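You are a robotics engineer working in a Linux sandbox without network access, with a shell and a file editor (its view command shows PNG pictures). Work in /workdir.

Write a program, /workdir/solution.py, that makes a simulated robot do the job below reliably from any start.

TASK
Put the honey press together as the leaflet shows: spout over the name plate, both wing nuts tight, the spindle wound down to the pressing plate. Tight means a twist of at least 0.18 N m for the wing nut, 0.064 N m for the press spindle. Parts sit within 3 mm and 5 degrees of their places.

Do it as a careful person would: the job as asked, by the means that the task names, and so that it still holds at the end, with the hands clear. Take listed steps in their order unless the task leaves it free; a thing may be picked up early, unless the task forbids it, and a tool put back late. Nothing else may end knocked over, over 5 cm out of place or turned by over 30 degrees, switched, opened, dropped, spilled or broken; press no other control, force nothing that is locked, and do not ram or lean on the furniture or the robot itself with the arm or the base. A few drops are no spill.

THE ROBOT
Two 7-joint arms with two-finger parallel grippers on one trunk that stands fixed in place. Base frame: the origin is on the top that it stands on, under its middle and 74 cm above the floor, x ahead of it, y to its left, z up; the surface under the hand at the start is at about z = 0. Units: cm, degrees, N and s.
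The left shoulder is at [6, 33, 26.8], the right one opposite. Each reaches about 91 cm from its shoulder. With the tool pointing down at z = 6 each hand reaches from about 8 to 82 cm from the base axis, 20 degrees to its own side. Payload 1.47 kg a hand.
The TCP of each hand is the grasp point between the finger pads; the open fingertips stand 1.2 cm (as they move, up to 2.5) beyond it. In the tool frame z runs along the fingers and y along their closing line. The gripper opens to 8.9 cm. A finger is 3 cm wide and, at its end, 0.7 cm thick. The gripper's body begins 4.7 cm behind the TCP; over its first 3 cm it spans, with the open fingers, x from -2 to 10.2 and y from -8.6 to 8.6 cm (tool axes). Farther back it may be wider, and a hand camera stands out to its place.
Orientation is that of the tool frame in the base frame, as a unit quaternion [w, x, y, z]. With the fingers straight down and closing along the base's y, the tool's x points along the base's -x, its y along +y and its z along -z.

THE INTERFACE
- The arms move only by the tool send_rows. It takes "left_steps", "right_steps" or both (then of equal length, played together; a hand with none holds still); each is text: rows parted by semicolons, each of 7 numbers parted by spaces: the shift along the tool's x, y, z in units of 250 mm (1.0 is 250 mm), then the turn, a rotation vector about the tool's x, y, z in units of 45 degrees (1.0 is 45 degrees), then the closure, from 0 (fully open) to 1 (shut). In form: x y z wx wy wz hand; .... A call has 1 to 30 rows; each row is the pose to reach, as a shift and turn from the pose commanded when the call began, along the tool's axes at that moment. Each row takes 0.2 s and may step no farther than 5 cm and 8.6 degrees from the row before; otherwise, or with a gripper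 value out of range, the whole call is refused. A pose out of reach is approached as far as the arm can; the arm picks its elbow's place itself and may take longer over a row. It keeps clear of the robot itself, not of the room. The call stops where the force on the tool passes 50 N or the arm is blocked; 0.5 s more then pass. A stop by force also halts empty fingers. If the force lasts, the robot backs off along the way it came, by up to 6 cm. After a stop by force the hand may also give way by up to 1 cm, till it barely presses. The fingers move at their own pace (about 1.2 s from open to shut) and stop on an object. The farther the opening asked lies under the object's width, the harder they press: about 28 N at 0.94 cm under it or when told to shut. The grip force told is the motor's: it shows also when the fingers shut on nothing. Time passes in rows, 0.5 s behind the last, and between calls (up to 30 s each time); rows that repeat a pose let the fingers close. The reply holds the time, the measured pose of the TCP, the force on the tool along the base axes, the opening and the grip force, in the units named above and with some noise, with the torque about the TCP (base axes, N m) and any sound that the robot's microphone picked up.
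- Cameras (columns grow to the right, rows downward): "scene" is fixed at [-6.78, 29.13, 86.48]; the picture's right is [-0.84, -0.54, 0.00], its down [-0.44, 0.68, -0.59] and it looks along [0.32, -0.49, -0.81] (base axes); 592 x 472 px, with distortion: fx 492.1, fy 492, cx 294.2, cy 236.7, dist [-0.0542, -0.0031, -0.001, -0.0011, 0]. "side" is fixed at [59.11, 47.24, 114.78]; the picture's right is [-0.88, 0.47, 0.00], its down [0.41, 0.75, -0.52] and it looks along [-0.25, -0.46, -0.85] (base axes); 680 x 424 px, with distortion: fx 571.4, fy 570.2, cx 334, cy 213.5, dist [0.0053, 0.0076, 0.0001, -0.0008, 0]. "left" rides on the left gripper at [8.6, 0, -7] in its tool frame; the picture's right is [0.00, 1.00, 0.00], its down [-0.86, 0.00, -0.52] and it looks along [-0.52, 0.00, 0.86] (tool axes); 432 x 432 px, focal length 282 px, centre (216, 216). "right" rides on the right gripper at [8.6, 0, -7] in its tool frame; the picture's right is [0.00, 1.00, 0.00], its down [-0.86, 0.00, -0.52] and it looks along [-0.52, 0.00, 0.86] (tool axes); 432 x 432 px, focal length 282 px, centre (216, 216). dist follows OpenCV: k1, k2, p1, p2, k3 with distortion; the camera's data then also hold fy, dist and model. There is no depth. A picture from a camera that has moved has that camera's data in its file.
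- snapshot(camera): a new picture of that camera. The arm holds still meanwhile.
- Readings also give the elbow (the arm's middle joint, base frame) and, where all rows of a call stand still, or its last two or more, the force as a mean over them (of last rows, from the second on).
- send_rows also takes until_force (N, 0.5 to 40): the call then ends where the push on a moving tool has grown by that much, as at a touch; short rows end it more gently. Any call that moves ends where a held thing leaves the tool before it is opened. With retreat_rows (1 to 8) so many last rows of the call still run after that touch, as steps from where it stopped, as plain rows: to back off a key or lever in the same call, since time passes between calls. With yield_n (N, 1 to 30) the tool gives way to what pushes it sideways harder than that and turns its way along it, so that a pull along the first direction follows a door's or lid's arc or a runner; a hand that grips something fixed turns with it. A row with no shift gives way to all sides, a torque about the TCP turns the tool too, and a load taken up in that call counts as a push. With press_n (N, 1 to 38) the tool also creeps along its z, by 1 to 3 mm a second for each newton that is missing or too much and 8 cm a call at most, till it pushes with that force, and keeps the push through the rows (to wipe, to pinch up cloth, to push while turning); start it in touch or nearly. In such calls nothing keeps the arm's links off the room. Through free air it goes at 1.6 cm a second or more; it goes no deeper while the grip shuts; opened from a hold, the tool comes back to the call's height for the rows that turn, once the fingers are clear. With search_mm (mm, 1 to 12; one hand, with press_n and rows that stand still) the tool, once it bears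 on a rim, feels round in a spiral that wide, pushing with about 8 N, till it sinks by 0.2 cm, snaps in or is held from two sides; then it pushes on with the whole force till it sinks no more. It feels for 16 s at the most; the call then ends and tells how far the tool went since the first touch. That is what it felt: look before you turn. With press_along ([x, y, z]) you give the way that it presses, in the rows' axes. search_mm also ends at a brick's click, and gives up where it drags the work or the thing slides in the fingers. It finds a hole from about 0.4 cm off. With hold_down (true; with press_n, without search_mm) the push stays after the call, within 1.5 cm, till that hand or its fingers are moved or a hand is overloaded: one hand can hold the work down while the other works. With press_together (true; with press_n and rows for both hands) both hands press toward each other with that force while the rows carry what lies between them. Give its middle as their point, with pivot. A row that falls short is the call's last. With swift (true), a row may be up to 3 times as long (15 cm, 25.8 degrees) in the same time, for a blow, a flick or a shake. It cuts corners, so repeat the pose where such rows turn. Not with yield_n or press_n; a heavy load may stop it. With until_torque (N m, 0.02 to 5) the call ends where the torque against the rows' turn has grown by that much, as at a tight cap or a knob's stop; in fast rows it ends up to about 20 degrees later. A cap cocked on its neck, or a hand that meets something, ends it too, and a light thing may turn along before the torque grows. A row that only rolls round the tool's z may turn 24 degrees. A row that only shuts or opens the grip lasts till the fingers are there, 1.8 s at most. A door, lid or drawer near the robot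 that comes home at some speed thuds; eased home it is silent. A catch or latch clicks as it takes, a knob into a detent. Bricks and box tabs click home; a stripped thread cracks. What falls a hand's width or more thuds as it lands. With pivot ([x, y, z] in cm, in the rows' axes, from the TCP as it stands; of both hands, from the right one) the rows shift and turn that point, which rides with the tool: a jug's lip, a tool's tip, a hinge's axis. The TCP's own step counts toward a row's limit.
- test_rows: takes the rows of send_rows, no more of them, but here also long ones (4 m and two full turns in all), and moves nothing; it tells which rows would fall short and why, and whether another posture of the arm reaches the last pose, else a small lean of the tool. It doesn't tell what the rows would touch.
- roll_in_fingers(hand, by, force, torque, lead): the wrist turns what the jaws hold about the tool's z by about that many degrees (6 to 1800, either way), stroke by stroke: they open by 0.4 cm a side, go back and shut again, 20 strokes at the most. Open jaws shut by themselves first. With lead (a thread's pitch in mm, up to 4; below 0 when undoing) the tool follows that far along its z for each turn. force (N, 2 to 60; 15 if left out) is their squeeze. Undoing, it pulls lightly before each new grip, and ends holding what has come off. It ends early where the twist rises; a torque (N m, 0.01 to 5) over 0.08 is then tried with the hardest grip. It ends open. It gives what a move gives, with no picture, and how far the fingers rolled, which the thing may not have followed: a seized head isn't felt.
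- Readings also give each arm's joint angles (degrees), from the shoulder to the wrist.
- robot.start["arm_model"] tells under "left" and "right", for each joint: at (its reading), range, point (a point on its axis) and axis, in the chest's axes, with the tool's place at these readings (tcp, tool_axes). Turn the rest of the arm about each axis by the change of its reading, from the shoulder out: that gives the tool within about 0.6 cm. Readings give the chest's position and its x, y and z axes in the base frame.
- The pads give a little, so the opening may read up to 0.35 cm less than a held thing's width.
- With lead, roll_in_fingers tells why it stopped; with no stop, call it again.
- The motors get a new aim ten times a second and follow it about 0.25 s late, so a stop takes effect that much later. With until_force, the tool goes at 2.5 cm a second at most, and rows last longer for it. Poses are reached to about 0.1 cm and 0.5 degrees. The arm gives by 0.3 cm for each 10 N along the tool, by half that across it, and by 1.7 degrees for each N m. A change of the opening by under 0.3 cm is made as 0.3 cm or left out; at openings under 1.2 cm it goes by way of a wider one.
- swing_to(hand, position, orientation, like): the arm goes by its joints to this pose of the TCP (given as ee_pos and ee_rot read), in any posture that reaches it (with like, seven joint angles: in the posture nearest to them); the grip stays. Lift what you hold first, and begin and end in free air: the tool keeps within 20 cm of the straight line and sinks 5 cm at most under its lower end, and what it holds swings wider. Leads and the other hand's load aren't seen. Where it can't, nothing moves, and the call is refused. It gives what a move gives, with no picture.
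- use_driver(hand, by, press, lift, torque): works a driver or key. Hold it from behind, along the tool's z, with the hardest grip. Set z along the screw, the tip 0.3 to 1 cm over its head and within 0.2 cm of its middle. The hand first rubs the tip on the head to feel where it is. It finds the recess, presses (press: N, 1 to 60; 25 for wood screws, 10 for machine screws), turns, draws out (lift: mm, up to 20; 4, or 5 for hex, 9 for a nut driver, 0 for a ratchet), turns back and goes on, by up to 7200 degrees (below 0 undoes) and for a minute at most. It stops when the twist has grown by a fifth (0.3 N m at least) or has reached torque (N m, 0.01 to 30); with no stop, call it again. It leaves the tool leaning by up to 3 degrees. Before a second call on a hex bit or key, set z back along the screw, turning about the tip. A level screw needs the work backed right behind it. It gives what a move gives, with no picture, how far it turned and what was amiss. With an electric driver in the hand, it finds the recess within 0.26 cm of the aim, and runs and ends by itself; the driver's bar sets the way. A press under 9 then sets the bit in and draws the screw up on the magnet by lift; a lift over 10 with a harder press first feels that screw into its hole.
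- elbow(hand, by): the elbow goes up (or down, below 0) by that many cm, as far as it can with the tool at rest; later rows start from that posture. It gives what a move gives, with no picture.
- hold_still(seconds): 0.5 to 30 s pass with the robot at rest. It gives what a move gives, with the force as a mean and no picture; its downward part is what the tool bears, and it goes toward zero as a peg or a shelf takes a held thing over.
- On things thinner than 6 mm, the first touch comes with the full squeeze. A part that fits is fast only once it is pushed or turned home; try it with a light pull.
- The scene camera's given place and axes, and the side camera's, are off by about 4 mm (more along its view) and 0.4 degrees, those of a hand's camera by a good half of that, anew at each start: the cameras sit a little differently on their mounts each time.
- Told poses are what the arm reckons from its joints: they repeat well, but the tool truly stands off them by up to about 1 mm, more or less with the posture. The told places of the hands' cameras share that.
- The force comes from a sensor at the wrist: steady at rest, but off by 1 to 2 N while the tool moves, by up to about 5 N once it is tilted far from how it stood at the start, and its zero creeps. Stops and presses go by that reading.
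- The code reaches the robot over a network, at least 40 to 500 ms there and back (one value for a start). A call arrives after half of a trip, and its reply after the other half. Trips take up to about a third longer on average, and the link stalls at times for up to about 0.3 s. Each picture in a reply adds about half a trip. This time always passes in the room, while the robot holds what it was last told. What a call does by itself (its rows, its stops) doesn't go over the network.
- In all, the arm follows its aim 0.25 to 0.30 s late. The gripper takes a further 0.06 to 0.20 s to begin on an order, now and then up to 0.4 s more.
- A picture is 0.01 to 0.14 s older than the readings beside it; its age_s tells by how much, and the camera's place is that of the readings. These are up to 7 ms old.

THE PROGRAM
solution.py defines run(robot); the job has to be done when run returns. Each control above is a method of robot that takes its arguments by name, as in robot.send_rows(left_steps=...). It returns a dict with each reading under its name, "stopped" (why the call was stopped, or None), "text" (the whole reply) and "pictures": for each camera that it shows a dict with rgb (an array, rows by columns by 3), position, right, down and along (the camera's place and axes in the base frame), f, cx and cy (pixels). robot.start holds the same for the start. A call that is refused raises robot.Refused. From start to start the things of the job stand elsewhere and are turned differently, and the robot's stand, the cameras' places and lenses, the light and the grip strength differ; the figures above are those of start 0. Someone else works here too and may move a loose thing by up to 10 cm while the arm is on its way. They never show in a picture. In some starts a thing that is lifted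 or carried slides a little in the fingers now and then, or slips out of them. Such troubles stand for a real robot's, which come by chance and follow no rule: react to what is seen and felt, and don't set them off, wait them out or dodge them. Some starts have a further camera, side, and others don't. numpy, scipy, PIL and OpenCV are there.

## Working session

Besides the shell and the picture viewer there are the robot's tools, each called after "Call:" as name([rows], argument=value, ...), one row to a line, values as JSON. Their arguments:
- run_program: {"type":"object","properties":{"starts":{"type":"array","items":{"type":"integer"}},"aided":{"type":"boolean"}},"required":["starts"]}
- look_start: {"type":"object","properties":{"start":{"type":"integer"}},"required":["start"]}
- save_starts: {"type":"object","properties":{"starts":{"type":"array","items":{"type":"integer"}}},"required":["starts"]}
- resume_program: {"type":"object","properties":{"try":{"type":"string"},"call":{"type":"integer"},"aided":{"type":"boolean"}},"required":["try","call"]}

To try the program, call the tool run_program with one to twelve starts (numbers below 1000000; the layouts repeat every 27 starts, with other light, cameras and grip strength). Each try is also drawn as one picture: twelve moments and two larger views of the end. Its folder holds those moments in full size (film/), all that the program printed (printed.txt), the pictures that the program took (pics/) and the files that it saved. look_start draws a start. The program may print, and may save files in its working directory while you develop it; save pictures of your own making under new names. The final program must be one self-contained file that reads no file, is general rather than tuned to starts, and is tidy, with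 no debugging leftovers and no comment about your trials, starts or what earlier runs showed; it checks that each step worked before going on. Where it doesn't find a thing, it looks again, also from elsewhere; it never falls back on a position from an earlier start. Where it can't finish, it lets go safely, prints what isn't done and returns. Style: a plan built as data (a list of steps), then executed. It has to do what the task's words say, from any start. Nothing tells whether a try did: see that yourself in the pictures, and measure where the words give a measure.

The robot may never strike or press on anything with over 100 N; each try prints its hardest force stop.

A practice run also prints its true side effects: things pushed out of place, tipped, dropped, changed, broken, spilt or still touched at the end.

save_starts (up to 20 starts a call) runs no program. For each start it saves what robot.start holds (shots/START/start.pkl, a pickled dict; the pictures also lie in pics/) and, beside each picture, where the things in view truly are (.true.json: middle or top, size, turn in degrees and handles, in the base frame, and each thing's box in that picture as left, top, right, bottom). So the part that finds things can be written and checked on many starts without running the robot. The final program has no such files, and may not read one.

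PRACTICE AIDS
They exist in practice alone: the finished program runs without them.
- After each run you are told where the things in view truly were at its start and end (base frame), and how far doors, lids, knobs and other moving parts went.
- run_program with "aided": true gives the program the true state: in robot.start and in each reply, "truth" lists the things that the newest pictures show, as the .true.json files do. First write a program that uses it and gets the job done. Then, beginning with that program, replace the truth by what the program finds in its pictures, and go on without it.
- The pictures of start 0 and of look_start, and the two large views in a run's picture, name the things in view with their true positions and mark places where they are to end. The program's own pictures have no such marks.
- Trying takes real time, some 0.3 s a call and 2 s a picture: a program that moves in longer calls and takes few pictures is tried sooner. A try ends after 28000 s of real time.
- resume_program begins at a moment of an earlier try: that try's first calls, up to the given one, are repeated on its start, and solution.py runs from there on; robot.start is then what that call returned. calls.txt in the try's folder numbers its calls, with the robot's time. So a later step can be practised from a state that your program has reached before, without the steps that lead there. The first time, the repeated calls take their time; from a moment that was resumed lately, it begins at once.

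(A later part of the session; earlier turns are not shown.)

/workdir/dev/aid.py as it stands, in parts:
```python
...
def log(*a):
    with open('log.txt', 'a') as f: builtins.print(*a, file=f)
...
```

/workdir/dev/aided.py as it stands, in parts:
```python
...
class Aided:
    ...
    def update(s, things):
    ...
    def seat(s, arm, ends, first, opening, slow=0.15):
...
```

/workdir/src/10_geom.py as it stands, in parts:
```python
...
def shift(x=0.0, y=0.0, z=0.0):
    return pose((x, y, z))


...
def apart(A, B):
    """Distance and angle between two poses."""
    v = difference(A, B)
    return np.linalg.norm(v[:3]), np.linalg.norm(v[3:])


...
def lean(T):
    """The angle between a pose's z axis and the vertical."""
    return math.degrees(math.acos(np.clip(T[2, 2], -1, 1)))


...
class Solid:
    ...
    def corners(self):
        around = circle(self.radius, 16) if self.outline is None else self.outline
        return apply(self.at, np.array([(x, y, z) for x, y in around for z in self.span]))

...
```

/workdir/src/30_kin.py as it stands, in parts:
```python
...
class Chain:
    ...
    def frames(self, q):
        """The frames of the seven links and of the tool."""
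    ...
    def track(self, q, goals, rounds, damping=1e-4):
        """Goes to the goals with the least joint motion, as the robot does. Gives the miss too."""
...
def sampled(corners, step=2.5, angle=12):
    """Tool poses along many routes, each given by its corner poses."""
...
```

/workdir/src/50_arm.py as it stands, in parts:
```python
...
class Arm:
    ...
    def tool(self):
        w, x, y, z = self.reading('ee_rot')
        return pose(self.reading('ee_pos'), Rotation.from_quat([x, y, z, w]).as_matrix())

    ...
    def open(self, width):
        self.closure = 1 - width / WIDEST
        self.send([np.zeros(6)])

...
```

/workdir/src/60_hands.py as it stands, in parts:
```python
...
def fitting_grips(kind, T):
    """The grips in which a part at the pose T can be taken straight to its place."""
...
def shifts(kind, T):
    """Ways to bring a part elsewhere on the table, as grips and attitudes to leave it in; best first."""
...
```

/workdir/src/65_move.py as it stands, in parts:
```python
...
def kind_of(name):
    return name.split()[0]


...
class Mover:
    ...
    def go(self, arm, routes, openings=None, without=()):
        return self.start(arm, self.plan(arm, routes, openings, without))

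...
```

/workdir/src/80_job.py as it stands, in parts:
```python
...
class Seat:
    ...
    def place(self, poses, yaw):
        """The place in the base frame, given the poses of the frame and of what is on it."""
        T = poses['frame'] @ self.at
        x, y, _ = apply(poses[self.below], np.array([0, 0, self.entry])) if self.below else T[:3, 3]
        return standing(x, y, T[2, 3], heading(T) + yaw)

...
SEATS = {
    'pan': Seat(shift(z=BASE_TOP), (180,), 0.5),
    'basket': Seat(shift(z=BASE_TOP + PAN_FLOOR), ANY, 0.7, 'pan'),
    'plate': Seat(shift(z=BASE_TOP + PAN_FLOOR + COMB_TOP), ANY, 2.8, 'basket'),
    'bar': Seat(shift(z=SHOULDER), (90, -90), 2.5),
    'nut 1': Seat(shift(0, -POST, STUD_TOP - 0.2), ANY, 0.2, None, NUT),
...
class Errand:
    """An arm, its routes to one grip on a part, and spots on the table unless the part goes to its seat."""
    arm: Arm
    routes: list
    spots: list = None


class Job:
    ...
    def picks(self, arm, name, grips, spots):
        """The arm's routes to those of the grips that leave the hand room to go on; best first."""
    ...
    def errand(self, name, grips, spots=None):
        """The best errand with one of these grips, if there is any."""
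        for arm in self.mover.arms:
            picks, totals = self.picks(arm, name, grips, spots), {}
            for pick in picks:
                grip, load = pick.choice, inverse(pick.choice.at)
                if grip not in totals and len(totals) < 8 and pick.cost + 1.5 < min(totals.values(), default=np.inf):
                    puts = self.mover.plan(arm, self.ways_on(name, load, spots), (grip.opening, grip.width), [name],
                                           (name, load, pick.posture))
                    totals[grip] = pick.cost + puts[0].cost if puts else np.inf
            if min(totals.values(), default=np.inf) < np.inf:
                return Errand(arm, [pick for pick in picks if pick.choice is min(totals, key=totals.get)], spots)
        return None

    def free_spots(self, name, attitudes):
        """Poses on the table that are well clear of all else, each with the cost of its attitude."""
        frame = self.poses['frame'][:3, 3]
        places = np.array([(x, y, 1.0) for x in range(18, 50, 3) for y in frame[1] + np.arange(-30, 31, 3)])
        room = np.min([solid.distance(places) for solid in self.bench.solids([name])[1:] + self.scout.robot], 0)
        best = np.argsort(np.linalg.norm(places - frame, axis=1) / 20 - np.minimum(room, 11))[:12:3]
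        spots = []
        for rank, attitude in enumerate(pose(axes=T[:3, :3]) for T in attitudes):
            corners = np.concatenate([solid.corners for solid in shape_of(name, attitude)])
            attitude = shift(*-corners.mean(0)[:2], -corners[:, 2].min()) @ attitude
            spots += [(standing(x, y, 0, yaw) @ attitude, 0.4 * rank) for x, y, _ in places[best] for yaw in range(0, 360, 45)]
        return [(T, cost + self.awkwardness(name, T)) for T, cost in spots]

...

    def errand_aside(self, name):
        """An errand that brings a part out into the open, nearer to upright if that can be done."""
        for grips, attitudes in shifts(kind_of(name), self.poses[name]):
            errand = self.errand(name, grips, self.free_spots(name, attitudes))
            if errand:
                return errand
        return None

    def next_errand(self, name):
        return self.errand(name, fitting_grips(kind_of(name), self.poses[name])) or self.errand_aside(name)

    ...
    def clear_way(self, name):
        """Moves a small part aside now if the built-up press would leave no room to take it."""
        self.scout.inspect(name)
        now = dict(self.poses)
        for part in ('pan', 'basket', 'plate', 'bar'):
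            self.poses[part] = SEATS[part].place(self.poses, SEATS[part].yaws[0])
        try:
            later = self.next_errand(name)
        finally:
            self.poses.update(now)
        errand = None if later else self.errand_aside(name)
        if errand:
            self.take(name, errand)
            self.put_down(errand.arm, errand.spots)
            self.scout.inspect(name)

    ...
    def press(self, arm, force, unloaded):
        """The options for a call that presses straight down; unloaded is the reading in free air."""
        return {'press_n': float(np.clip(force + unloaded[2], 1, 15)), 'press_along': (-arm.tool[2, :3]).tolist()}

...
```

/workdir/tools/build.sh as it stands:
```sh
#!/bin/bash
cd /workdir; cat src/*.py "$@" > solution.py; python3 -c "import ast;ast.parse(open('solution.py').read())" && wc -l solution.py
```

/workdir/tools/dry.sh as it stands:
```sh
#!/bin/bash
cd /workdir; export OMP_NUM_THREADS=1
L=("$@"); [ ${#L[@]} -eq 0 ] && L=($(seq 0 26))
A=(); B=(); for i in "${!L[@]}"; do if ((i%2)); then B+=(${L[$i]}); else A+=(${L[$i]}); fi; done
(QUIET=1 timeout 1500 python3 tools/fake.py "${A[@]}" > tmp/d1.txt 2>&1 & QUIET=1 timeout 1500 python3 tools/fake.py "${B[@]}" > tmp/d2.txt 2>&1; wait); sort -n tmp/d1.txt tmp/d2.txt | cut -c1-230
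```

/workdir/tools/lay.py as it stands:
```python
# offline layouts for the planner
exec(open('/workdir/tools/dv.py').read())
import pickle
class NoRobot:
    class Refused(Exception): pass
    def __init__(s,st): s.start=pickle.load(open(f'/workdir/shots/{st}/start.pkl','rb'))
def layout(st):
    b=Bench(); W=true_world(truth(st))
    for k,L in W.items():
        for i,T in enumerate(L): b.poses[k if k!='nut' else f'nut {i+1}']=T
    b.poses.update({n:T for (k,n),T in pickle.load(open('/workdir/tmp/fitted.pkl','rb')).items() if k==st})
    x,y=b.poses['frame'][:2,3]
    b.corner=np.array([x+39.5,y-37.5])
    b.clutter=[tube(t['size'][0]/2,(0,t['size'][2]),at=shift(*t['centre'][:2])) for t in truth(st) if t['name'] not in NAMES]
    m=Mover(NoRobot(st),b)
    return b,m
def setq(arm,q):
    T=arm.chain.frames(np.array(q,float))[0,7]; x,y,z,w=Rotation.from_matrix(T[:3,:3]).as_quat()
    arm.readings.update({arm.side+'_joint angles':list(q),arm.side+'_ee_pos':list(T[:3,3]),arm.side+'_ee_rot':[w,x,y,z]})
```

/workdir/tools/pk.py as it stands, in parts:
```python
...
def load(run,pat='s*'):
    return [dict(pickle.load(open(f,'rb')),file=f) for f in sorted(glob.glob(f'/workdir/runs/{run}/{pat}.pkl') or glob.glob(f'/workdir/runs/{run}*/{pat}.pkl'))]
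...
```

View /workdir/tmp/m.png

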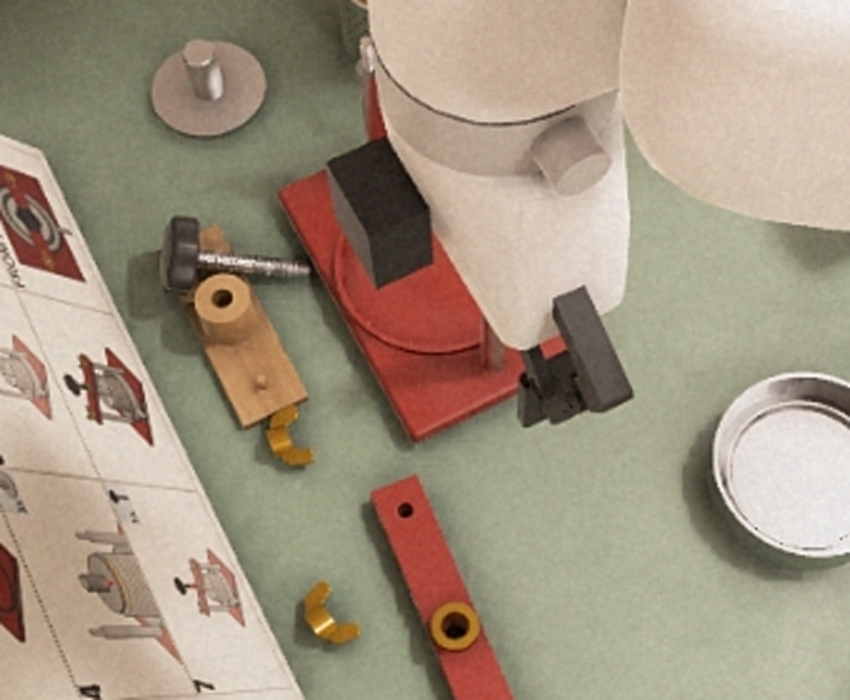

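```bash
cd /workdir && python3 - <<'EOF'
f='src/80_job.py'
s=open(f).read()
def sub(a, b):
    global s
    assert s.count(a) == 1, (s.count(a), a[:50]); s = s.replace(a, b)
sub("""    def errand_aside(self, name):
        \"\"\"An errand that brings a part out into the open, nearer to upright if that can be done.\"\"\"
        for grips, attitudes in shifts(kind_of(name), self.poses[name]):
            errand = self.errand(name, grips, self.free_spots(name, attitudes))
            if errand:
                return errand
        return None
""", """    @contextlib.contextmanager
    def built_up(self, name, T):
        \"\"\"Supposes for a while that a part is at T and that the large parts before it are on the press.\"\"\"
        now = dict(self.poses)
        for part in itertools.takewhile(lambda part: part != name and not SEATS[part].thread, SEATS):
            self.poses[part] = SEATS[part].place(self.poses, SEATS[part].yaws[0])
        self.poses[name] = T
        try:
            yield
        finally:
            self.poses.update(now)

    def errand_aside(self, name):
        \"\"\"An errand that brings a part out into the open, nearer to upright if that can be done.

        A part that stays lying is left where it can be taken straight to its seat.
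        \"\"\"
        kind = kind_of(name)
        for grips, attitudes in shifts(kind, self.poses[name]):
            spots = self.free_spots(name, attitudes)
            for _ in range(8):
                errand = self.errand(name, grips, spots)
                if not errand:
                    break
                T = errand.goal
                with self.built_up(name, T):
                    if lean(T) < 45 or not fitting_grips(kind, T) or self.errand(name, fitting_grips(kind, T)):
                        errand.spots = [(T, -10)] + spots
                        return errand
                spots = [(other, cost + 4 * (apart(T, other)[0] < 8) * (1 + (apart(T, other)[1] < 50))) for other, cost in spots]
        return None
""")
sub("""        now = dict(self.poses)
        for part in ('pan', 'basket', 'plate', 'bar'):
            self.poses[part] = SEATS[part].place(self.poses, SEATS[part].yaws[0])
        try:
            later = self.next_errand(name)
        finally:
            self.poses.update(now)
""", """        with self.built_up(name, self.poses[name]):
            later = self.next_errand(name)
""")
sub("""    \"\"\"An arm, its routes to one grip on a part, and spots on the table unless the part goes to its seat.\"\"\"
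    arm: Arm
    routes: list
    spots: list = None
""", """    \"\"\"An arm's routes to one grip on a part, and where the part is to go.\"\"\"
    arm: Arm
    routes: list
    goal: np.ndarray
    spots: list         # the poses on the table to choose from, unless the part goes to its seat
""")
sub("""            picks, totals = self.picks(arm, name, grips, spots), {}
""", """            picks, totals, goals = self.picks(arm, name, grips, spots), {}, {}
""")
sub("""                    totals[grip] = pick.cost + puts[0].cost if puts else np.inf
            if min(totals.values(), default=np.inf) < np.inf:
                return Errand(arm, [pick for pick in picks if pick.choice is min(totals, key=totals.get)], spots)
""", """                    totals[grip] = pick.cost + puts[0].cost if puts else np.inf
                    if puts:
                        goals[grip] = puts[0].corners[-1] @ load
            if goals:
                grip = min(goals, key=totals.get)
                return Errand(arm, [pick for pick in picks if pick.choice is grip], goals[grip], spots)
""")
sub("""        best = np.argsort(np.linalg.norm(places - frame, axis=1) / 20 - np.minimum(room, 11))[:12:3]
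        spots = []
""", """        costs = np.linalg.norm(places - frame, axis=1) / 20 - np.minimum(room, 11) \\
            + np.maximum(self.bench.corner[1] + 22 - places[:, 1], 0) / 6
        best, spots = [], []
        for k in np.argsort(costs):
            if len(best) < 5 and costs[k] < costs.min() + 3 and all(math.dist(places[k], places[j]) > 5 for j in best):
                best.append(k)
""")
open(f,'w').write(s)
EOF
time tools/dry.sh 12 0 4 9 1 2 3 7 14 24
```

```text
0 70s calls 395 swings 48 gap 2.5( the panr104) | pnR14 btR15 peR0 brR0 n1R0(w3.9) ASIDE90 n1L29 n2R29 seL0
1 38s calls 374 swings 23 gap 2.9(n the panr97) | pnR0 btR29(w0.5) peR0 brR0 n1R14 ASIDE25 n1R0 n2R14 seR0
2 43s calls 374 swings 22 gap 1.6( the barr331) | pnR0 btR14(w0.5) peR15 brR0 n1R14 ASIDE25 n1R0 n2R0 seR14
3 51s calls 397 swings 29 gap 0.9(wing nutr278) | pnR14 btR14(w0.5) peR0 brR0 n1R0 ASIDE25 n1R0 n2R29 ASIDE5 n2R0 seR1
4 70s calls 407 swings 40 gap 0.4( the barr343) | pnR0 btR0 peR0 brR0 n1R14(w1.2) ASIDE90 n1L30 n2R0 seR30 ASIDE75 seR40
7 44s calls 374 swings 20 gap 1.8( the barr308) | pnR14 btR14(w0.5) peR0 brR0 n1R29 n2R0 seR0 ASIDE69 seR29
9 70s calls 396 swings 21 gap 1.9(wing nutr206) | pnR0 btR14 peR0 brR0 n1R29 n2R30(w1.2) ASIDE90 n2R0 seR0 ASIDE69 seR29
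12 101s calls 425 swings 56 gap 1.5(wing nutr222) | pnR0 btR14 peR0 brR0 n1R15(w3.9) ASIDE90 n1R29 n2R29(w3.4) ASIDE90 n2R30 seR0
14 63s calls 379 swings 32 gap 0.9(ame plater75) | pnR15 btR0 peR0 brR0 n1R15(w1.2) ASIDE90 n1R30 n2R0 seR1
24 38s calls 352 swings 29 gap 1.6(wing nutr260) | pnR0 btR14(w0.5) peR0 brR0 n1R29 n2R10 seR14
real	5m22.212s
user	9m7.860s
sys	0m28.271s
```

```bash
cd /workdir && tools/build.sh dev/aid.py dev/trace.py
```

```text
2061 solution.py
```

Call:
run_program(starts=[1,8,11,16,12], aided=true)

```text
start 1: the program ran to its end; ended at 1509 s after 999 calls; force stops 0; side effects: none; picture: runs/017_start1/film.png
truly, at the start (base frame, cm): drip pan middle [29.4, 21.9, 1.5], turned -161.0 degrees; comb basket middle [17.5, -26.3, 4.0], turned 115.0 degrees; pressing plate middle [36.5, -39.2, 2.4], turned -166.0 degrees; cross bar middle [44.4, 10.2, 1.2], turned -88.0 degrees; wing nut middle [31.7, 8.8, 0.9], turned 45.0 degrees; wing nut middle [44.2, -28.7, 1.9], turned 172.0 degrees; press spindle middle [44.9, -23.8, 5.4], turned 82.0 degrees; honey press leaflet middle [60.8, 0.0, 13.3], turned -90.0 degrees; honey press frame middle [33.0, -10.5, 8.0], turned -90.0 degrees; spindle rest middle [44.9, -23.8, 2.0], turned -98.0 degrees; feed lid middle [41.5, 39.0, 5.0], turned 90.0 degrees; cone strainer middle [27.0, 39.5, 4.0], turned -90.0 degrees
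truly, at the end (base frame, cm): drip pan middle [31.5, -10.6, 3.3], turned -90.0 degrees; comb basket middle [33.1, -10.6, 6.2], turned 83.0 degrees; pressing plate middle [33.0, -10.6, 9.8], turned -75.0 degrees; cross bar middle [33.0, -10.5, 14.7], turned -90.0 degrees; wing nut middle [33.0, -2.7, 16.1], turned 34.0 degrees; wing nut middle [33.0, -18.3, 16.1], turned -146.0 degrees; press spindle middle [33.0, -10.5, 16.9], turned 150.0 degrees; honey press frame middle [33.0, -10.5, 8.0], turned -90.0 degrees; spindle rest middle [44.9, -23.8, 2.0], turned -98.0 degrees; honey press leaflet middle [60.8, 0.0, 13.3], turned -90.0 degrees; feed lid middle [41.5, 39.0, 5.0], turned 90.0 degrees
The honey press is assembled.
calls 999 cpu 53

start 8: the program ran to its end; ended at 1688 s after 1009 calls; force stops 0; side effects: none; picture: runs/017_start8/film.png
truly, at the start (base frame, cm): drip pan middle [33.1, 16.3, 1.5], turned 69.0 degrees; comb basket middle [38.4, -33.2, 4.0], turned 75.0 degrees; pressing plate middle [16.6, -8.8, 2.4], turned -125.0 degrees; cross bar middle [20.1, 4.1, 1.2], turned 175.0 degrees; wing nut middle [45.6, 2.4, 0.9], turned 177.0 degrees; wing nut middle [24.5, -33.4, 0.9], turned 35.0 degrees; press spindle middle [45.0, -20.3, 2.1], turned -97.0 degrees; spindle rest middle [45.0, -12.9, 2.0], turned -94.0 degrees; honey press frame middle [33.0, -10.5, 8.0], turned -90.0 degrees; honey press leaflet middle [61.4, -10.2, 13.3], turned -91.0 degrees; feed lid middle [41.5, 39.0, 5.0], turned 90.0 degrees; cone strainer middle [27.0, 39.5, 4.0], turned -90.0 degrees
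truly, at the end (base frame, cm): drip pan middle [31.5, -10.5, 3.3], turned -88.0 degrees; comb basket middle [33.0, -10.4, 6.2], turned 135.0 degrees; pressing plate middle [33.1, -10.5, 9.8], turned -155.0 degrees; cross bar middle [32.9, -10.5, 14.7], turned 90.0 degrees; wing nut middle [33.0, -2.7, 16.1], turned 33.0 degrees; wing nut middle [32.9, -18.3, 16.1], turned -147.0 degrees; press spindle middle [32.9, -10.5, 16.9], turned -2.0 degrees; honey press frame middle [33.0, -10.5, 8.0], turned -90.0 degrees; spindle rest middle [45.0, -12.9, 2.0], turned -94.0 degrees; honey press leaflet middle [61.4, -10.2, 13.3], turned -91.0 degrees; feed lid middle [41.5, 39.0, 5.0], turned 90.0 degrees
see that the spindle stays within reach: the right arm was stopped: stopped in row 12 (right hand): the arm was blocked (forearm on something outside); the commanded pose is now the measured one
The honey press is assembled.
calls 1009 cpu 65

start 11: the program ran to its end; ended at 2153 s after 1361 calls; force stops 0; side effects: none; picture: runs/017_start11/film.png
truly, at the start (base frame, cm): drip pan middle [24.8, 11.0, 1.5], turned -85.0 degrees; comb basket middle [18.7, -23.0, 4.0], turned 168.0 degrees; pressing plate middle [44.8, -27.6, 2.4], turned -81.0 degrees; cross bar middle [43.3, 11.7, 1.2], turned -92.0 degrees; wing nut middle [20.8, -5.2, 0.9], turned -67.0 degrees; wing nut middle [33.1, -39.5, 0.9], turned -116.0 degrees; press spindle middle [45.5, -11.3, 5.4], turned 92.0 degrees; honey press frame middle [33.0, -10.5, 8.0], turned -90.0 degrees; honey press leaflet middle [61.1, -9.2, 13.3], turned -90.0 degrees; spindle rest middle [45.5, -11.3, 2.0], turned -88.0 degrees; feed lid middle [41.5, 39.0, 5.0], turned 90.0 degrees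; cone strainer middle [27.0, 39.5, 4.0], turned -90.0 degrees
truly, at the end (base frame, cm): drip pan middle [31.4, -10.5, 3.3], turned -91.0 degrees; comb basket middle [32.9, -10.5, 6.2], turned -162.0 degrees; pressing plate middle [32.9, -10.5, 9.8], turned -105.0 degrees; cross bar middle [33.0, -10.5, 14.7], turned -90.0 degrees; wing nut middle [32.5, 3.2, 0.9], turned -173.0 degrees; wing nut middle [32.9, -18.3, 16.1], turned 6.0 degrees; press spindle middle [45.5, -11.3, 5.4], turned 92.0 degrees; honey press frame middle [33.0, -10.5, 8.0], turned -90.0 degrees; spindle rest middle [45.5, -11.3, 2.0], turned -88.0 degrees; honey press leaflet middle [61.1, -9.2, 13.3], turned -90.0 degrees; cone strainer middle [27.0, 39.5, 4.0], turned -90.0 degrees; feed lid middle [41.5, 39.0, 5.0], turned 90.0 degrees
set the drip pan in the frame, spout over the name plate: swing_to was refused: it found no way there; nothing moved
lay the pressing plate in the basket: the right arm was stopped: stopped in row 11 (right hand): the held thing left the tool; the commanded pose is now the measured one
put the cross bar on the posts: the right arm was stopped: stopped in row 6 (right hand): the held thing left the tool; the commanded pose is now the measured one
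start the first wing nut: the nut does not go into its place
start the second wing nut: swing_to was refused: it found no way there; nothing moved
start the second wing nut: the fingers did not close on the nut
start the second wing nut: the right arm was stopped: stopped (right hand): the held thing left the tool; the commanded pose is now the measured one
start the second wing nut: there is no way to get the nut to its place
start the second wing nut: there is no way to get the nut to its place
start the second wing nut: there is no way to get the nut to its place
start the second wing nut: there is no way to get the nut to its place
start the second wing nut: there is no way to get the nut to its place
Not done: start the second wing nut; tighten the second wing nut; start the spindle in the bar; wind the spindle down to the plate; look the press over
calls 1359 cpu 173

start 16: the program ran to its end; ended at 2080 s after 1227 calls; force stops 0; side effects: none; picture: runs/017_start16/film.png
truly, at the start (base frame, cm): drip pan middle [18.3, 12.1, 1.5], turned -78.0 degrees; comb basket middle [26.2, -28.7, 4.0], turned -38.0 degrees; pressing plate middle [40.2, -30.7, 2.4], turned -153.0 degrees; cross bar middle [42.9, 11.0, 1.2], turned -95.0 degrees; wing nut middle [46.3, -4.5, 0.9], turned -97.0 degrees; wing nut middle [49.0, 6.7, 0.9], turned -82.0 degrees; press spindle middle [44.1, -16.4, 2.0], turned -167.0 degrees; spindle rest middle [46.2, -13.5, 2.0], turned -90.0 degrees; honey press frame middle [33.0, -10.5, 8.0], turned -90.0 degrees; honey press leaflet middle [61.9, -10.5, 13.3], turned -90.0 degrees; feed lid middle [41.5, 39.0, 5.0], turned 90.0 degrees; cone strainer middle [27.0, 39.5, 4.0], turned -90.0 degrees
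truly, at the end (base frame, cm): drip pan middle [31.6, -10.5, 3.3], turned -89.0 degrees; comb basket middle [33.1, -10.6, 6.2], turned 51.0 degrees; pressing plate middle [33.0, -10.7, 9.8], turned -95.0 degrees; cross bar middle [33.1, -10.6, 14.7], turned -90.0 degrees; wing nut middle [41.9, 16.4, 0.9], turned -134.0 degrees; wing nut middle [25.9, 8.0, 1.1], turned -41.0 degrees; press spindle middle [44.1, -16.4, 2.0], turned -167.0 degrees; feed lid middle [41.5, 39.0, 5.0], turned 90.0 degrees; cone strainer middle [27.0, 39.5, 4.0], turned -90.0 degrees; honey press frame middle [33.0, -10.5, 8.0], turned -90.0 degrees; honey press leaflet middle [61.9, -10.5, 13.3], turned -90.0 degrees; spindle rest middle [46.2, -13.5, 2.0], turned -90.0 degrees; juicer auger middle [45.5, 52.0, 4.1], turned -90.0 degrees; pulp cup middle [21.5, 51.5, 4.0], turned -90.0 degrees
put the cross bar on the posts: the right arm was stopped: stopped in row 5 (right hand): the held thing left the tool; the commanded pose is now the measured one
start the first wing nut: there is no way to get the nut to its place
start the first wing nut: swing_to was refused: it found no way there; nothing moved
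start the first wing nut: the right arm was stopped: stopped in row 6 (right hand): the held thing left the tool; the commanded pose is now the measured one
start the first wing nut: there is no way to get the nut to its place
start the first wing nut: there is no way to get the nut to its place
start the first wing nut: there is no way to get the nut to its place
start the first wing nut: there is no way to get the nut to its place
start the first wing nut: there is no way to get the nut to its place
Not done: start the first wing nut; tighten the first wing nut; start the second wing nut; tighten the second wing nut; start the spindle in the bar; wind the spindle down to the plate; look the press over
calls 1226 cpu 218

start 12: the program ran to its end; ended at 261 s after 178 calls; force stops 0; side effects: none; picture: runs/017_start12/film.png
truly, at the start (base frame, cm): drip pan middle [15.0, 18.3, 1.5], turned -110.0 degrees; comb basket middle [23.6, -40.9, 4.0], turned -68.0 degrees; pressing plate middle [38.0, -34.9, 2.4], turned -99.0 degrees; cross bar middle [14.3, -8.6, 1.2], turned -85.0 degrees; wing nut middle [47.1, -43.1, 0.9], turned -17.0 degrees; wing nut middle [11.3, -23.4, 0.9], turned 24.0 degrees; press spindle middle [37.7, 3.1, 1.7], turned 117.0 degrees; honey press leaflet middle [56.0, -16.9, 13.3], turned -90.0 degrees; spindle rest middle [41.2, -18.5, 2.0], turned -90.0 degrees; honey press frame middle [28.0, -15.5, 8.0], turned -90.0 degrees
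truly, at the end (base frame, cm): drip pan middle [15.0, 18.3, 1.5], turned -110.0 degrees; comb basket middle [23.6, -40.9, 4.0], turned -68.0 degrees; pressing plate middle [38.0, -34.9, 2.4], turned -99.0 degrees; cross bar middle [14.3, -8.6, 1.2], turned -85.0 degrees; wing nut middle [47.1, -43.1, 0.9], turned -17.0 degrees; wing nut middle [11.3, -23.4, 0.9], turned 24.0 degrees; press spindle middle [37.7, 3.1, 1.7], turned 117.0 degrees; honey press frame middle [28.0, -15.5, 8.0], turned -90.0 degrees; spindle rest middle [41.2, -18.5, 2.0], turned -90.0 degrees; honey press leaflet middle [56.0, -16.9, 13.3], turned -90.0 degrees
see that the first wing nut stays within reach: the right arm was stopped: stopped in row 6 (right hand): the arm was blocked (forearm on something outside); the commanded pose is now the measured one
see that the second wing nut stays within reach: swing_to was refused: it found no way there; nothing moved
see that the second wing nut stays within reach: the left arm fell short
see that the second wing nut stays within reach: the left arm fell short
see that the second wing nut stays within reach: the left arm fell short
see that the second wing nut stays within reach: the left arm fell short
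see that the second wing nut stays within reach: the left arm fell short
see that the second wing nut stays within reach: the left arm fell short
see that the second wing nut stays within reach: the left arm fell short
Not done: see that the second wing nut stays within reach; see that the spindle stays within reach; set the drip pan in the frame, spout over the name plate; stand the basket in the pan; lay the pressing plate in the basket; put the cross bar on the posts; start the first wing nut; tighten the first wing nut; start the second wing nut; tighten the second wing nut; start the spindle in the bar; wind the spindle down to the plate; look the press over
calls 177 cpu 32
```

```bash
cd /workdir
for s in 8 12; do echo "=== $s"; grep -n -B12 -A3 'forearm' runs/017_start$s/log.txt | cut -c1-250 | head -36; grep corner runs/017_start$s/log.txt | cut -c1-200; done
```

```text
=== 8
83-  #76 t123 send_rows r  p[44.38, 2.46, 21.39] F[-0.6, 0.3, -0.3] T[-0.04, -0.08, 0.0] w8.89 g0    
84-  #77 t125 send_rows r  p[44.33, 2.41, 10.29] F[-0.3, 0.3, -0.2] T[-0.04, -0.05, -0.01] w8.89 g0    
85-  #78 t126 hold_still r {'seconds': 0.5} p[44.32, 2.41, 10.32] F[-0.3, 0.3, -0.2] T[-0.04, -0.05, -0.01] w8.89 g0    
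86-  #80 t129 send_rows r  p[44.27, 2.42, 21.44] F[-0.5, 0.2, -0.1] T[-0.03, -0.06, -0.01] w8.89 g0    
87-  #81 t133 send_rows r  p[46.48, 1.58, 21.43] F[0.0, 0.4, -0.3] T[-0.06, -0.01, 0.0] w8.89 g0    
88-  #82 t134 send_rows r  p[46.46, 1.57, 21.41] F[0.0, 0.5, -0.3] T[-0.06, -0.01, 0.0] w8.89 g0    
89-  #83 t136 send_rows r  p[46.58, 1.52, 10.32] F[-0.5, 0.6, -0.1] T[-0.08, -0.07, 0.01] w8.89 g0    
90-  #84 t137 hold_still r {'seconds': 0.5} p[46.55, 1.55, 10.35] F[-0.5, 0.7, -0.3] T[-0.08, -0.07, 0.01] w8.89 g0    
91-    inspected nut 2 [45.45  1.3   0.96] h176.7 l90.6 sup 0.58 n154 err[-0.09 -0.    0.06] dh-0.3
92-  #86 t139 send_rows r  p[46.47, 1.55, 21.38] F[-0.7, 0.3, 0.0] T[-0.04, -0.1, 0.0] w8.89 g0    
93-    errand nut 2 4 seat right tilt 30 w4.0 q [-94. -50. 117.  68.  18. 102. -58.]
94->>> inspect ['spindle']
95:  #87 t144 send_rows r  p[45.48, -14.62, 21.39] F[-0.5, 0.1, -0.5] T[-0.02, -0.08, 0.0] w8.89 g0  STOP stopped in row 12 (right hand): the arm was blocked (forearm on something o the right forearm leant on something, up to 28 N q[-82.8, 15.7, 112.
96:!!! inspect: the right arm was stopped: stopped in row 12 (right hand): the arm was blocked (forearm on something outside); the commanded pose is now the measured one
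97:!! inspect: the right arm was stopped: stopped in row 12 (right hand): the arm was blocked (forearm on something outside); the commanded pose is now the measured one
98->> recover []
99->>> clear_hands []
100:  #88 t147 hold_still r {'seconds': 1.5} p[45.53, -14.67, 21.38] F[-0.6, 0.3, -0.4] T[-0.05, -0.1, 0.0] w8.89 g0   the right forearm leant on something, up to 11 N q[-82.8, 15.7, 112.3, 125.0, -16.9, 62.0, -21.5]
101:  #89 t149 hold_still r {'seconds': 1.5} p[45.53, -14.67, 21.38] F[-0.6, 0.5, -0.2] T[-0.07, -0.1, 0.0] w8.89 g0   the right forearm leant on something, up to 5 N q[-82.8, 15.7, 112.3, 125.0, -16.9, 62.0, -21.5]
102->>>> survey []
103:  #90 t150 send_rows r  p[45.53, -14.67, 21.38] F[-0.6, 0.4, -0.3] T[-0.06, -0.1, 0.0] w8.89 g0   the right forearm leant on something, up to 5 N q[-82.8, 15.7, 112.3, 125.0, -16.9, 62.0, -21.5]
104:  #91 t154 swing_to r  p[34.11, -26.93, 42.09] F[-0.8, 1.6, -0.1] T[-0.2, -0.11, 0.11] w8.89 g0 dq 0.5  the right forearm leant on something, up to 8 N q[-87.5, -50.5, 54.6, 94.4, 23.1, 130.4, 129.1]
105-  #92 t155 send_rows r  p[34.13, -26.98, 42.13] F[-0.8, 1.3, 0.1] T[-0.16, -0.13, 0.11] w8.89 g0    
106-  #93 t156 send_rows r  p[34.12, -26.97, 42.12] F[-0.7, 1.3, 0.1] T[-0.16, -0.12, 0.11] w8.89 g0    
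107-  #94 t157 hold_still r {'seconds': 0.5} p[34.12, -26.97, 42.12] F[-0.7, 1.4, 0.2] T[-0.17, -0.11, 0.11] w8.89 g0    
    corner [ 72.8 -48. ] clutter [(array([56.6, 47.7]), 4.7), (array([61.4, 47.7]), 4.7), (array([39.8, 43.3]), 3.6)]
    corner [ 72.8 -48. ] clutter [(array([67.8, 47.3]), 4.4), (array([55.8, 46.9]), 4.2), (array([39.4, 40.5]), 4.1), (array([42.6, 37.7]), 3.3), (array([46.6, 38.5]), 3.1)]
=== 12
59->> name_plate []
60-  #55 t74 swing_to r  p[18.57, -14.52, 21.37] F[0.0, 0.1, -0.3] T[0.0, 0.01, 0.0] w8.88 g0 dq 3.1   q[25.5, -58.3, 24.3, 159.0, 20.9, 77.7, -126.2]
61-  #56 t75 send_rows r  p[18.6, -14.5, 21.39] F[-0.2, 0.4, 0.1] T[-0.05, -0.03, 0.0] w8.88 g0    
62-  #57 t76 send_rows r  p[18.65, -14.58, 19.64] F[0.2, 0.5, -0.2] T[-0.08, 0.02, 0.0] w8.88 g0    
63-  #58 t77 hold_still r {'seconds': 0.5} p[18.66, -14.58, 19.66] F[0.0, 0.3, -0.5] T[-0.05, 0.0, 0.01] w8.88 g0    
64->>> inspect ['nut 1']
65-  #60 t78 send_rows r  p[18.64, -14.58, 21.44] F[0.0, 0.3, -0.2] T[-0.04, -0.01, 0.0] w8.88 g0    
66-  #61 t80 swing_to r  p[35.86, -23.5, 21.92] F[-0.1, 0.4, 0.2] T[-0.06, -0.02, 0.0] w8.88 g0 dq 2.5   q[-28.3, -39.5, 42.8, 143.6, 20.4, 70.4, -100.8]
67-  #62 t82 swing_to r  p[46.09, -44.14, 21.42] F[-0.6, 0.3, 0.0] T[-0.05, -0.08, 0.0] w8.88 g0 dq 4.1   q[-83.2, -21.0, 62.0, 128.5, 21.0, 63.4, -77.3]
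68-  #63 t83 send_rows r  p[46.09, -44.09, 21.41] F[-0.5, 0.5, 0.0] T[-0.07, -0.09, 0.0] w8.88 g0    
69-  #64 t84 send_rows r  p[46.19, -44.11, 10.23] F[-0.4, 0.6, 0.0] T[-0.09, -0.07, 0.01] w8.88 g0    
70-  #65 t86 hold_still r {'seconds': 0.5} p[46.17, -44.06, 10.2] F[-0.1, 0.3, -0.2] T[-0.03, -0.01, 0.01] w8.88 g0    
71:  #67 t88 send_rows r  p[46.04, -43.54, 17.62] F[-0.1, -0.1, 0.0] T[0.01, -0.01, 0.0] w8.88 g0  STOP stopped in row 6 (right hand): the arm was blocked (forearm on something ou the right forearm leant on something, up to 35 N q[-130.1, 14.9, 118.2
72:!!! inspect: the right arm was stopped: stopped in row 6 (right hand): the arm was blocked (forearm on something outside); the commanded pose is now the measured one
73:!! inspect: the right arm was stopped: stopped in row 6 (right hand): the arm was blocked (forearm on something outside); the commanded pose is now the measured one
74->> recover []
75->>> clear_hands []
76-  #68 t90 hold_still r {'seconds': 1.5} p[46.04, -43.54, 17.61] F[-0.3, 0.0, 0.0] T[0.0, -0.04, 0.01] w8.88 g0    
    corner [ 67.6 -53.2] clutter [(array([58.2, 44.9]), 7.1), (array([51.4, 47.3]), 5.1), (array([50.6, 42.1]), 3.9), (array([64.2, 48.9]), 3.5), (array([64.2, 40.9]), 3.1), (array([28.2, 48.9]), 3.1)
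    corner [ 67.6 -53.2] clutter [(array([53.4, 44.9]), 7.1), (array([60.2, 42.1]), 4.3), (array([27.4, 48.5]), 3.9), (array([41.8, 48.5]), 3.6), (array([64.2, 43.7]), 3.5), (array([34.6, 33.3]), 3.3)
```

```bash
cd /workdir && head -5 runs/017_start12/calls.txt | cut -c1-200; sed -n '71p' runs/017_start12/log.txt; cat > tmp/g.py <<'EOF'
exec(open('/workdir/tools/lay.py').read())
b,m=layout(12); ch=m.arms[0].chain
for d in load('017_start12','s006[6]*')+load('017_start8','s00[78]*'): print(d['file'][-22:],d['reply']['right_joint angles'],d['reply']['right_ee_pos'],d['reply']['right_elbow'])
q=np.array([[-83.2, -21.0, 62.0, 128.5, 21.0, 63.4, -77.3]]); T=ch.frames(q)[0,7]
for dz in list(-np.arange(1,12.))+list(-np.arange(10,-1,-1.)):
    q,miss=ch.track(q,(shift(z=dz)@T)[None],3)
    if dz%2: print(dz,q[0].round(1),ch.frames(q)[0,3,:3,3])
EOF
python3 tmp/g.py
```

```text
1 0.8 s send_rows
2 1.8 s send_rows
3 2.6 s send_rows
4 6.4 s swing_to
5 8.1 s swing_to
  #67 t88 send_rows r  p[46.04, -43.54, 17.62] F[-0.1, -0.1, 0.0] T[0.01, -0.01, 0.0] w8.88 g0  STOP stopped in row 6 (right hand): the arm was blocked (forearm on something ou the right forearm leant on something, up to 35 N q[-130.1, 14.9, 118.2, 133.1, -16.9, 55.3, -47.6]
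rt12/s0066_inspect.pkl [-117.3, -7.7, 102.0, 137.8, 11.2, 41.3, -69.1] [46.17, -44.06, 10.2] [12.9, -30.92, 55.7]
art8/s0073_inspect.pkl [-34.8, -62.0, 27.3, 160.8, 24.0, 79.2, -25.5] [27.58, -33.39, 20.58] [-12.09, -17.5, 44.71]
art8/s0079_inspect.pkl [-76.0, -45.5, 107.6, 111.5, 50.1, 62.5, 9.7] [44.32, 2.41, 10.32] [5.51, -10.39, 46.22]
art8/s0085_inspect.pkl [-93.4, -31.1, 128.2, 110.5, 30.6, 53.3, -115.2] [46.55, 1.55, 10.35] [11.2, -15.41, 50.2]
-1.0 [-83.7 -20.2  63.1 129.6  20.8  61.5 -77. ] [  9.77 -24.64  55.11]
-3.0 [-85.1 -18.2  65.8 131.7  20.   57.7 -76.1] [ 10.14 -25.49  55.29]
-5.0 [-87.1 -15.7  69.  133.6  18.6  53.7 -74.8] [ 10.57 -26.64  55.51]
-7.0 [-90.3 -12.4  73.3 135.3  16.   49.5 -72.6] [ 11.03 -28.21  55.73]
-9.0 [-95.9  -7.5  79.8 136.9  10.9  45.  -68.6] [ 11.42 -30.61  55.96]
-11.0 [-123.2   -8.5  107.5  138.1   13.5   41.2  -70.4] [ 13.41 -30.78  55.53]
-9.0 [-115.1    7.9   99.8  136.9  -10.7   45.   -52.3] [  9.34 -38.02  55.94]
-7.0 [-120.9   12.5  106.5  135.3  -15.6   49.4  -48.4] [  7.78 -39.78  55.72]
-5.0 [-124.1   15.8  110.8  133.6  -18.2   53.6  -46.2] [  6.57 -40.87  55.49]
-3.0 [-126.2   18.3  114.1  131.7  -19.6   57.6  -44.8] [  5.6  -41.62  55.27]
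-1.0 [-127.6   20.3  116.7  129.6  -20.4   61.4  -43.9] [  4.84 -42.16  55.09]
```

```bash
cd /workdir && cat >> tmp/g.py <<'EOF'
def smin(q):
    frames=ch.frames(q); tool=frames[:,7]
    axes = np.stack([frames[:, j, :3, 2 - j % 2] for j in range(7)], 1) * ch.signs[:, None]
    J = np.concatenate([np.cross(axes, tool[:, None, :3, 3] - frames[:, :7, :3, 3]) / 20, axes], 2)
    return np.sqrt(np.linalg.eigvalsh(J.transpose(0,2,1)@J)[:,0])
print()
q=np.array([[-83.2, -21.0, 62.0, 128.5, 21.0, 63.4, -77.3]])
for dz in -np.arange(0,12.):
    q,miss=ch.track(q,(shift(z=dz)@T)[None],3); print(dz,q[0].round(0),smin(q).round(3))
q=np.array([[-93.4, -31.1, 128.2, 110.5, 30.6, 53.3, -115.2]]); T=ch.frames(q)[0,7]
q,_=ch.track(q,(shift(z=5)@T)[None],3); q,_=ch.track(q,(shift(z=11)@T)[None],3); T=ch.frames(q)[0,7]; G=ch.frames(np.array([-82.8, 15.7, 112.3, 125.0, -16.9, 62.0, -21.5]))[0,7]
for t in sampled([[T,G]])[0]:
    q,_=ch.track(q,t[None],2); print(q[0].round(0),smin(q).round(3))
import re
Q=[eval(x) for f in glob.glob('runs/017*/log.txt') for x in re.findall(r'swing_to r.* q(\[.*\])',open(f).read())]
print(np.percentile(smin(np.array(Q)),[1,5,10,25,50,75]))
Q=[d['reply']['right_joint angles'] for s in (1,8,11,16) for d in load('017_start%d'%s) if d['cam']=='right']
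print(np.percentile(smin(np.array(Q)),[1,5,10,25,50,75]))
EOF
python3 tmp/g.py | tail -26; grep -h -B4 'swing_to was refused' runs/017_start{11,16,12}/log.txt | grep -v '^!!' | cut -c1-200
```

```text
-5.0 [-124.1   15.8  110.8  133.6  -18.2   53.6  -46.2] [  6.57 -40.87  55.49]
-3.0 [-126.2   18.3  114.1  131.7  -19.6   57.6  -44.8] [  5.6  -41.62  55.27]
-1.0 [-127.6   20.3  116.7  129.6  -20.4   61.4  -43.9] [  4.84 -42.16  55.09]

-0.0 [-83. -21.  62. 128.  21.  63. -77.] [0.33]
-1.0 [-84. -20.  63. 130.  21.  62. -77.] [0.32]
-2.0 [-84. -19.  64. 131.  20.  60. -77.] [0.31]
-3.0 [-85. -18.  66. 132.  20.  58. -76.] [0.3]
-4.0 [-86. -17.  67. 133.  19.  56. -76.] [0.28]
-5.0 [-87. -16.  69. 134.  19.  54. -75.] [0.26]
-6.0 [-89. -14.  71. 134.  17.  52. -74.] [0.24]
-7.0 [-90. -12.  73. 135.  16.  49. -73.] [0.21]
-8.0 [-93. -10.  76. 136.  14.  47. -71.] [0.18]
-9.0 [-96.  -8.  80. 137.  11.  45. -69.] [0.14]
-10.0 [-102.   -3.   87.  138.    5.   43.  -64.] [0.05]
-11.0 [-123.   -9.  108.  138.   13.   41.  -70.] [0.18]
[ -88.  -22.  121.  103.   21.   67. -109.] [0.33]
[-85. -19. 116. 107.  19.  65. -99.] [0.3]
[-81. -17. 111. 111.  17.  64. -89.] [0.27]
[-76. -13. 106. 114.  14.  63. -79.] [0.22]
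[-68.  -9.  98. 118.  10.  61. -67.] [0.14]
[-50.  -8.  77. 120.   9.  61. -58.] [0.15]
[-49. -13.  73. 123.  14.  61. -54.] [0.21]
[-49. -17.  69. 125.  18.  62. -49.] [0.27]
[0.12 0.19 0.21 0.3  0.45 0.52]
[0.19 0.24 0.29 0.36 0.43 0.51]
  #124 t178 send_rows r  p[21.64, 7.76, 24.67] F[-0.1, 0.0, -1.9] T[-0.05, 0.05, 0.0] w0.39 g27    
  #125 t179 hold_still r {'seconds': 0.5} p[21.64, 7.76, 24.66] F[0.0, -0.2, -2.0] T[-0.02, 0.07, 0.0] w0.39 g26    
    in hand pan [26.49 10.64 20.43] h-179.3 l0.6 sups [0.47 0.47 0.33 0.35 0.25 0.2  0.31 0.37 0.21 0.2  0.19] n378 d [ 0.4  -0.52  0.06 -0.13 -0.93  4.78] err[ 0.09 -0.04 -0.07] dh1.7
>> put_on []
--
  #853 t1347 hold_still r {'seconds': 0.5} p[20.15, -5.48, 23.07] F[0.0, -0.1, -0.1] T[0.02, 0.01, -0.01] w4.00 g28    
    in hand nut 2 [21.83 -4.77 21.27] h-66.8 l89.9 sups [0.67 0.67 0.66 0.67 0.66 0.66 0.67 0.66 0.66 0.29 0.42] n106 d [ 0.03  0.07  0.03  0.51 -0.82  0.28] err[-0.07 -0.02  0.07] dh-0.8
>> put_on []
  #855 t1350 swing_to r  p[14.51, -6.67, 17.48] F[0.0, -0.2, 0.2] T[0.06, 0.01, -0.02] w4.00 g28 dq 0.3   q[42.2, -17.1, 28.9, 139.8, 6.0, 77.9, -88.2]
--
  #606 t970 send_rows r  p[48.13, 6.64, 23.47] F[-0.1, 0.6, -0.1] T[-0.1, -0.01, -0.08] w4.00 g22    
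  #607 t971 hold_still r {'seconds': 0.5} p[48.13, 6.64, 23.43] F[-0.1, 0.7, -0.2] T[-0.1, 0.0, -0.09] w4.00 g22    
    in hand nut 1 [50.08  6.92 21.13] h-82.2 l89.6 sups [0.62 0.62 0.62 0.62 0.37 0.61 0.62 0.62 0.62 0.61 0.34] n108 d [ 0.02  0.14  0.09  0.72 -0.17  0.22] err[-0.    0.04 -0.07] dh-1.2
>> put_on []
--
  #133 t199 hold_still r {'seconds': 0.5} p[48.11, -20.22, 48.65] F[0.0, 0.3, -0.1] T[-0.05, -0.01, 0.01] w8.88 g0    
  #135 t201 send_rows l  p[15.06, -23.43, 21.75] F[0.4, 0.6, 0.4] T[-0.09, 0.04, 0.02] w8.88 g0    
  #136 t204 swing_to l  p[22.9, -17.16, 22.68] F[-0.2, 0.2, 0.3] T[-0.02, -0.04, 0.0] w8.88 g0 dq 1.0   q[41.6, 15.7, 31.0, 99.5, -2.4, 69.7, -85.6]
  #137 t208 swing_to l  p[12.52, -10.45, 15.85] F[0.2, 0.1, 0.6] T[-0.03, 0.03, 0.0] w8.88 g0 dq 1.8   q[55.0, 13.3, 32.5, 112.9, -14.4, 73.3, 17.1]
```

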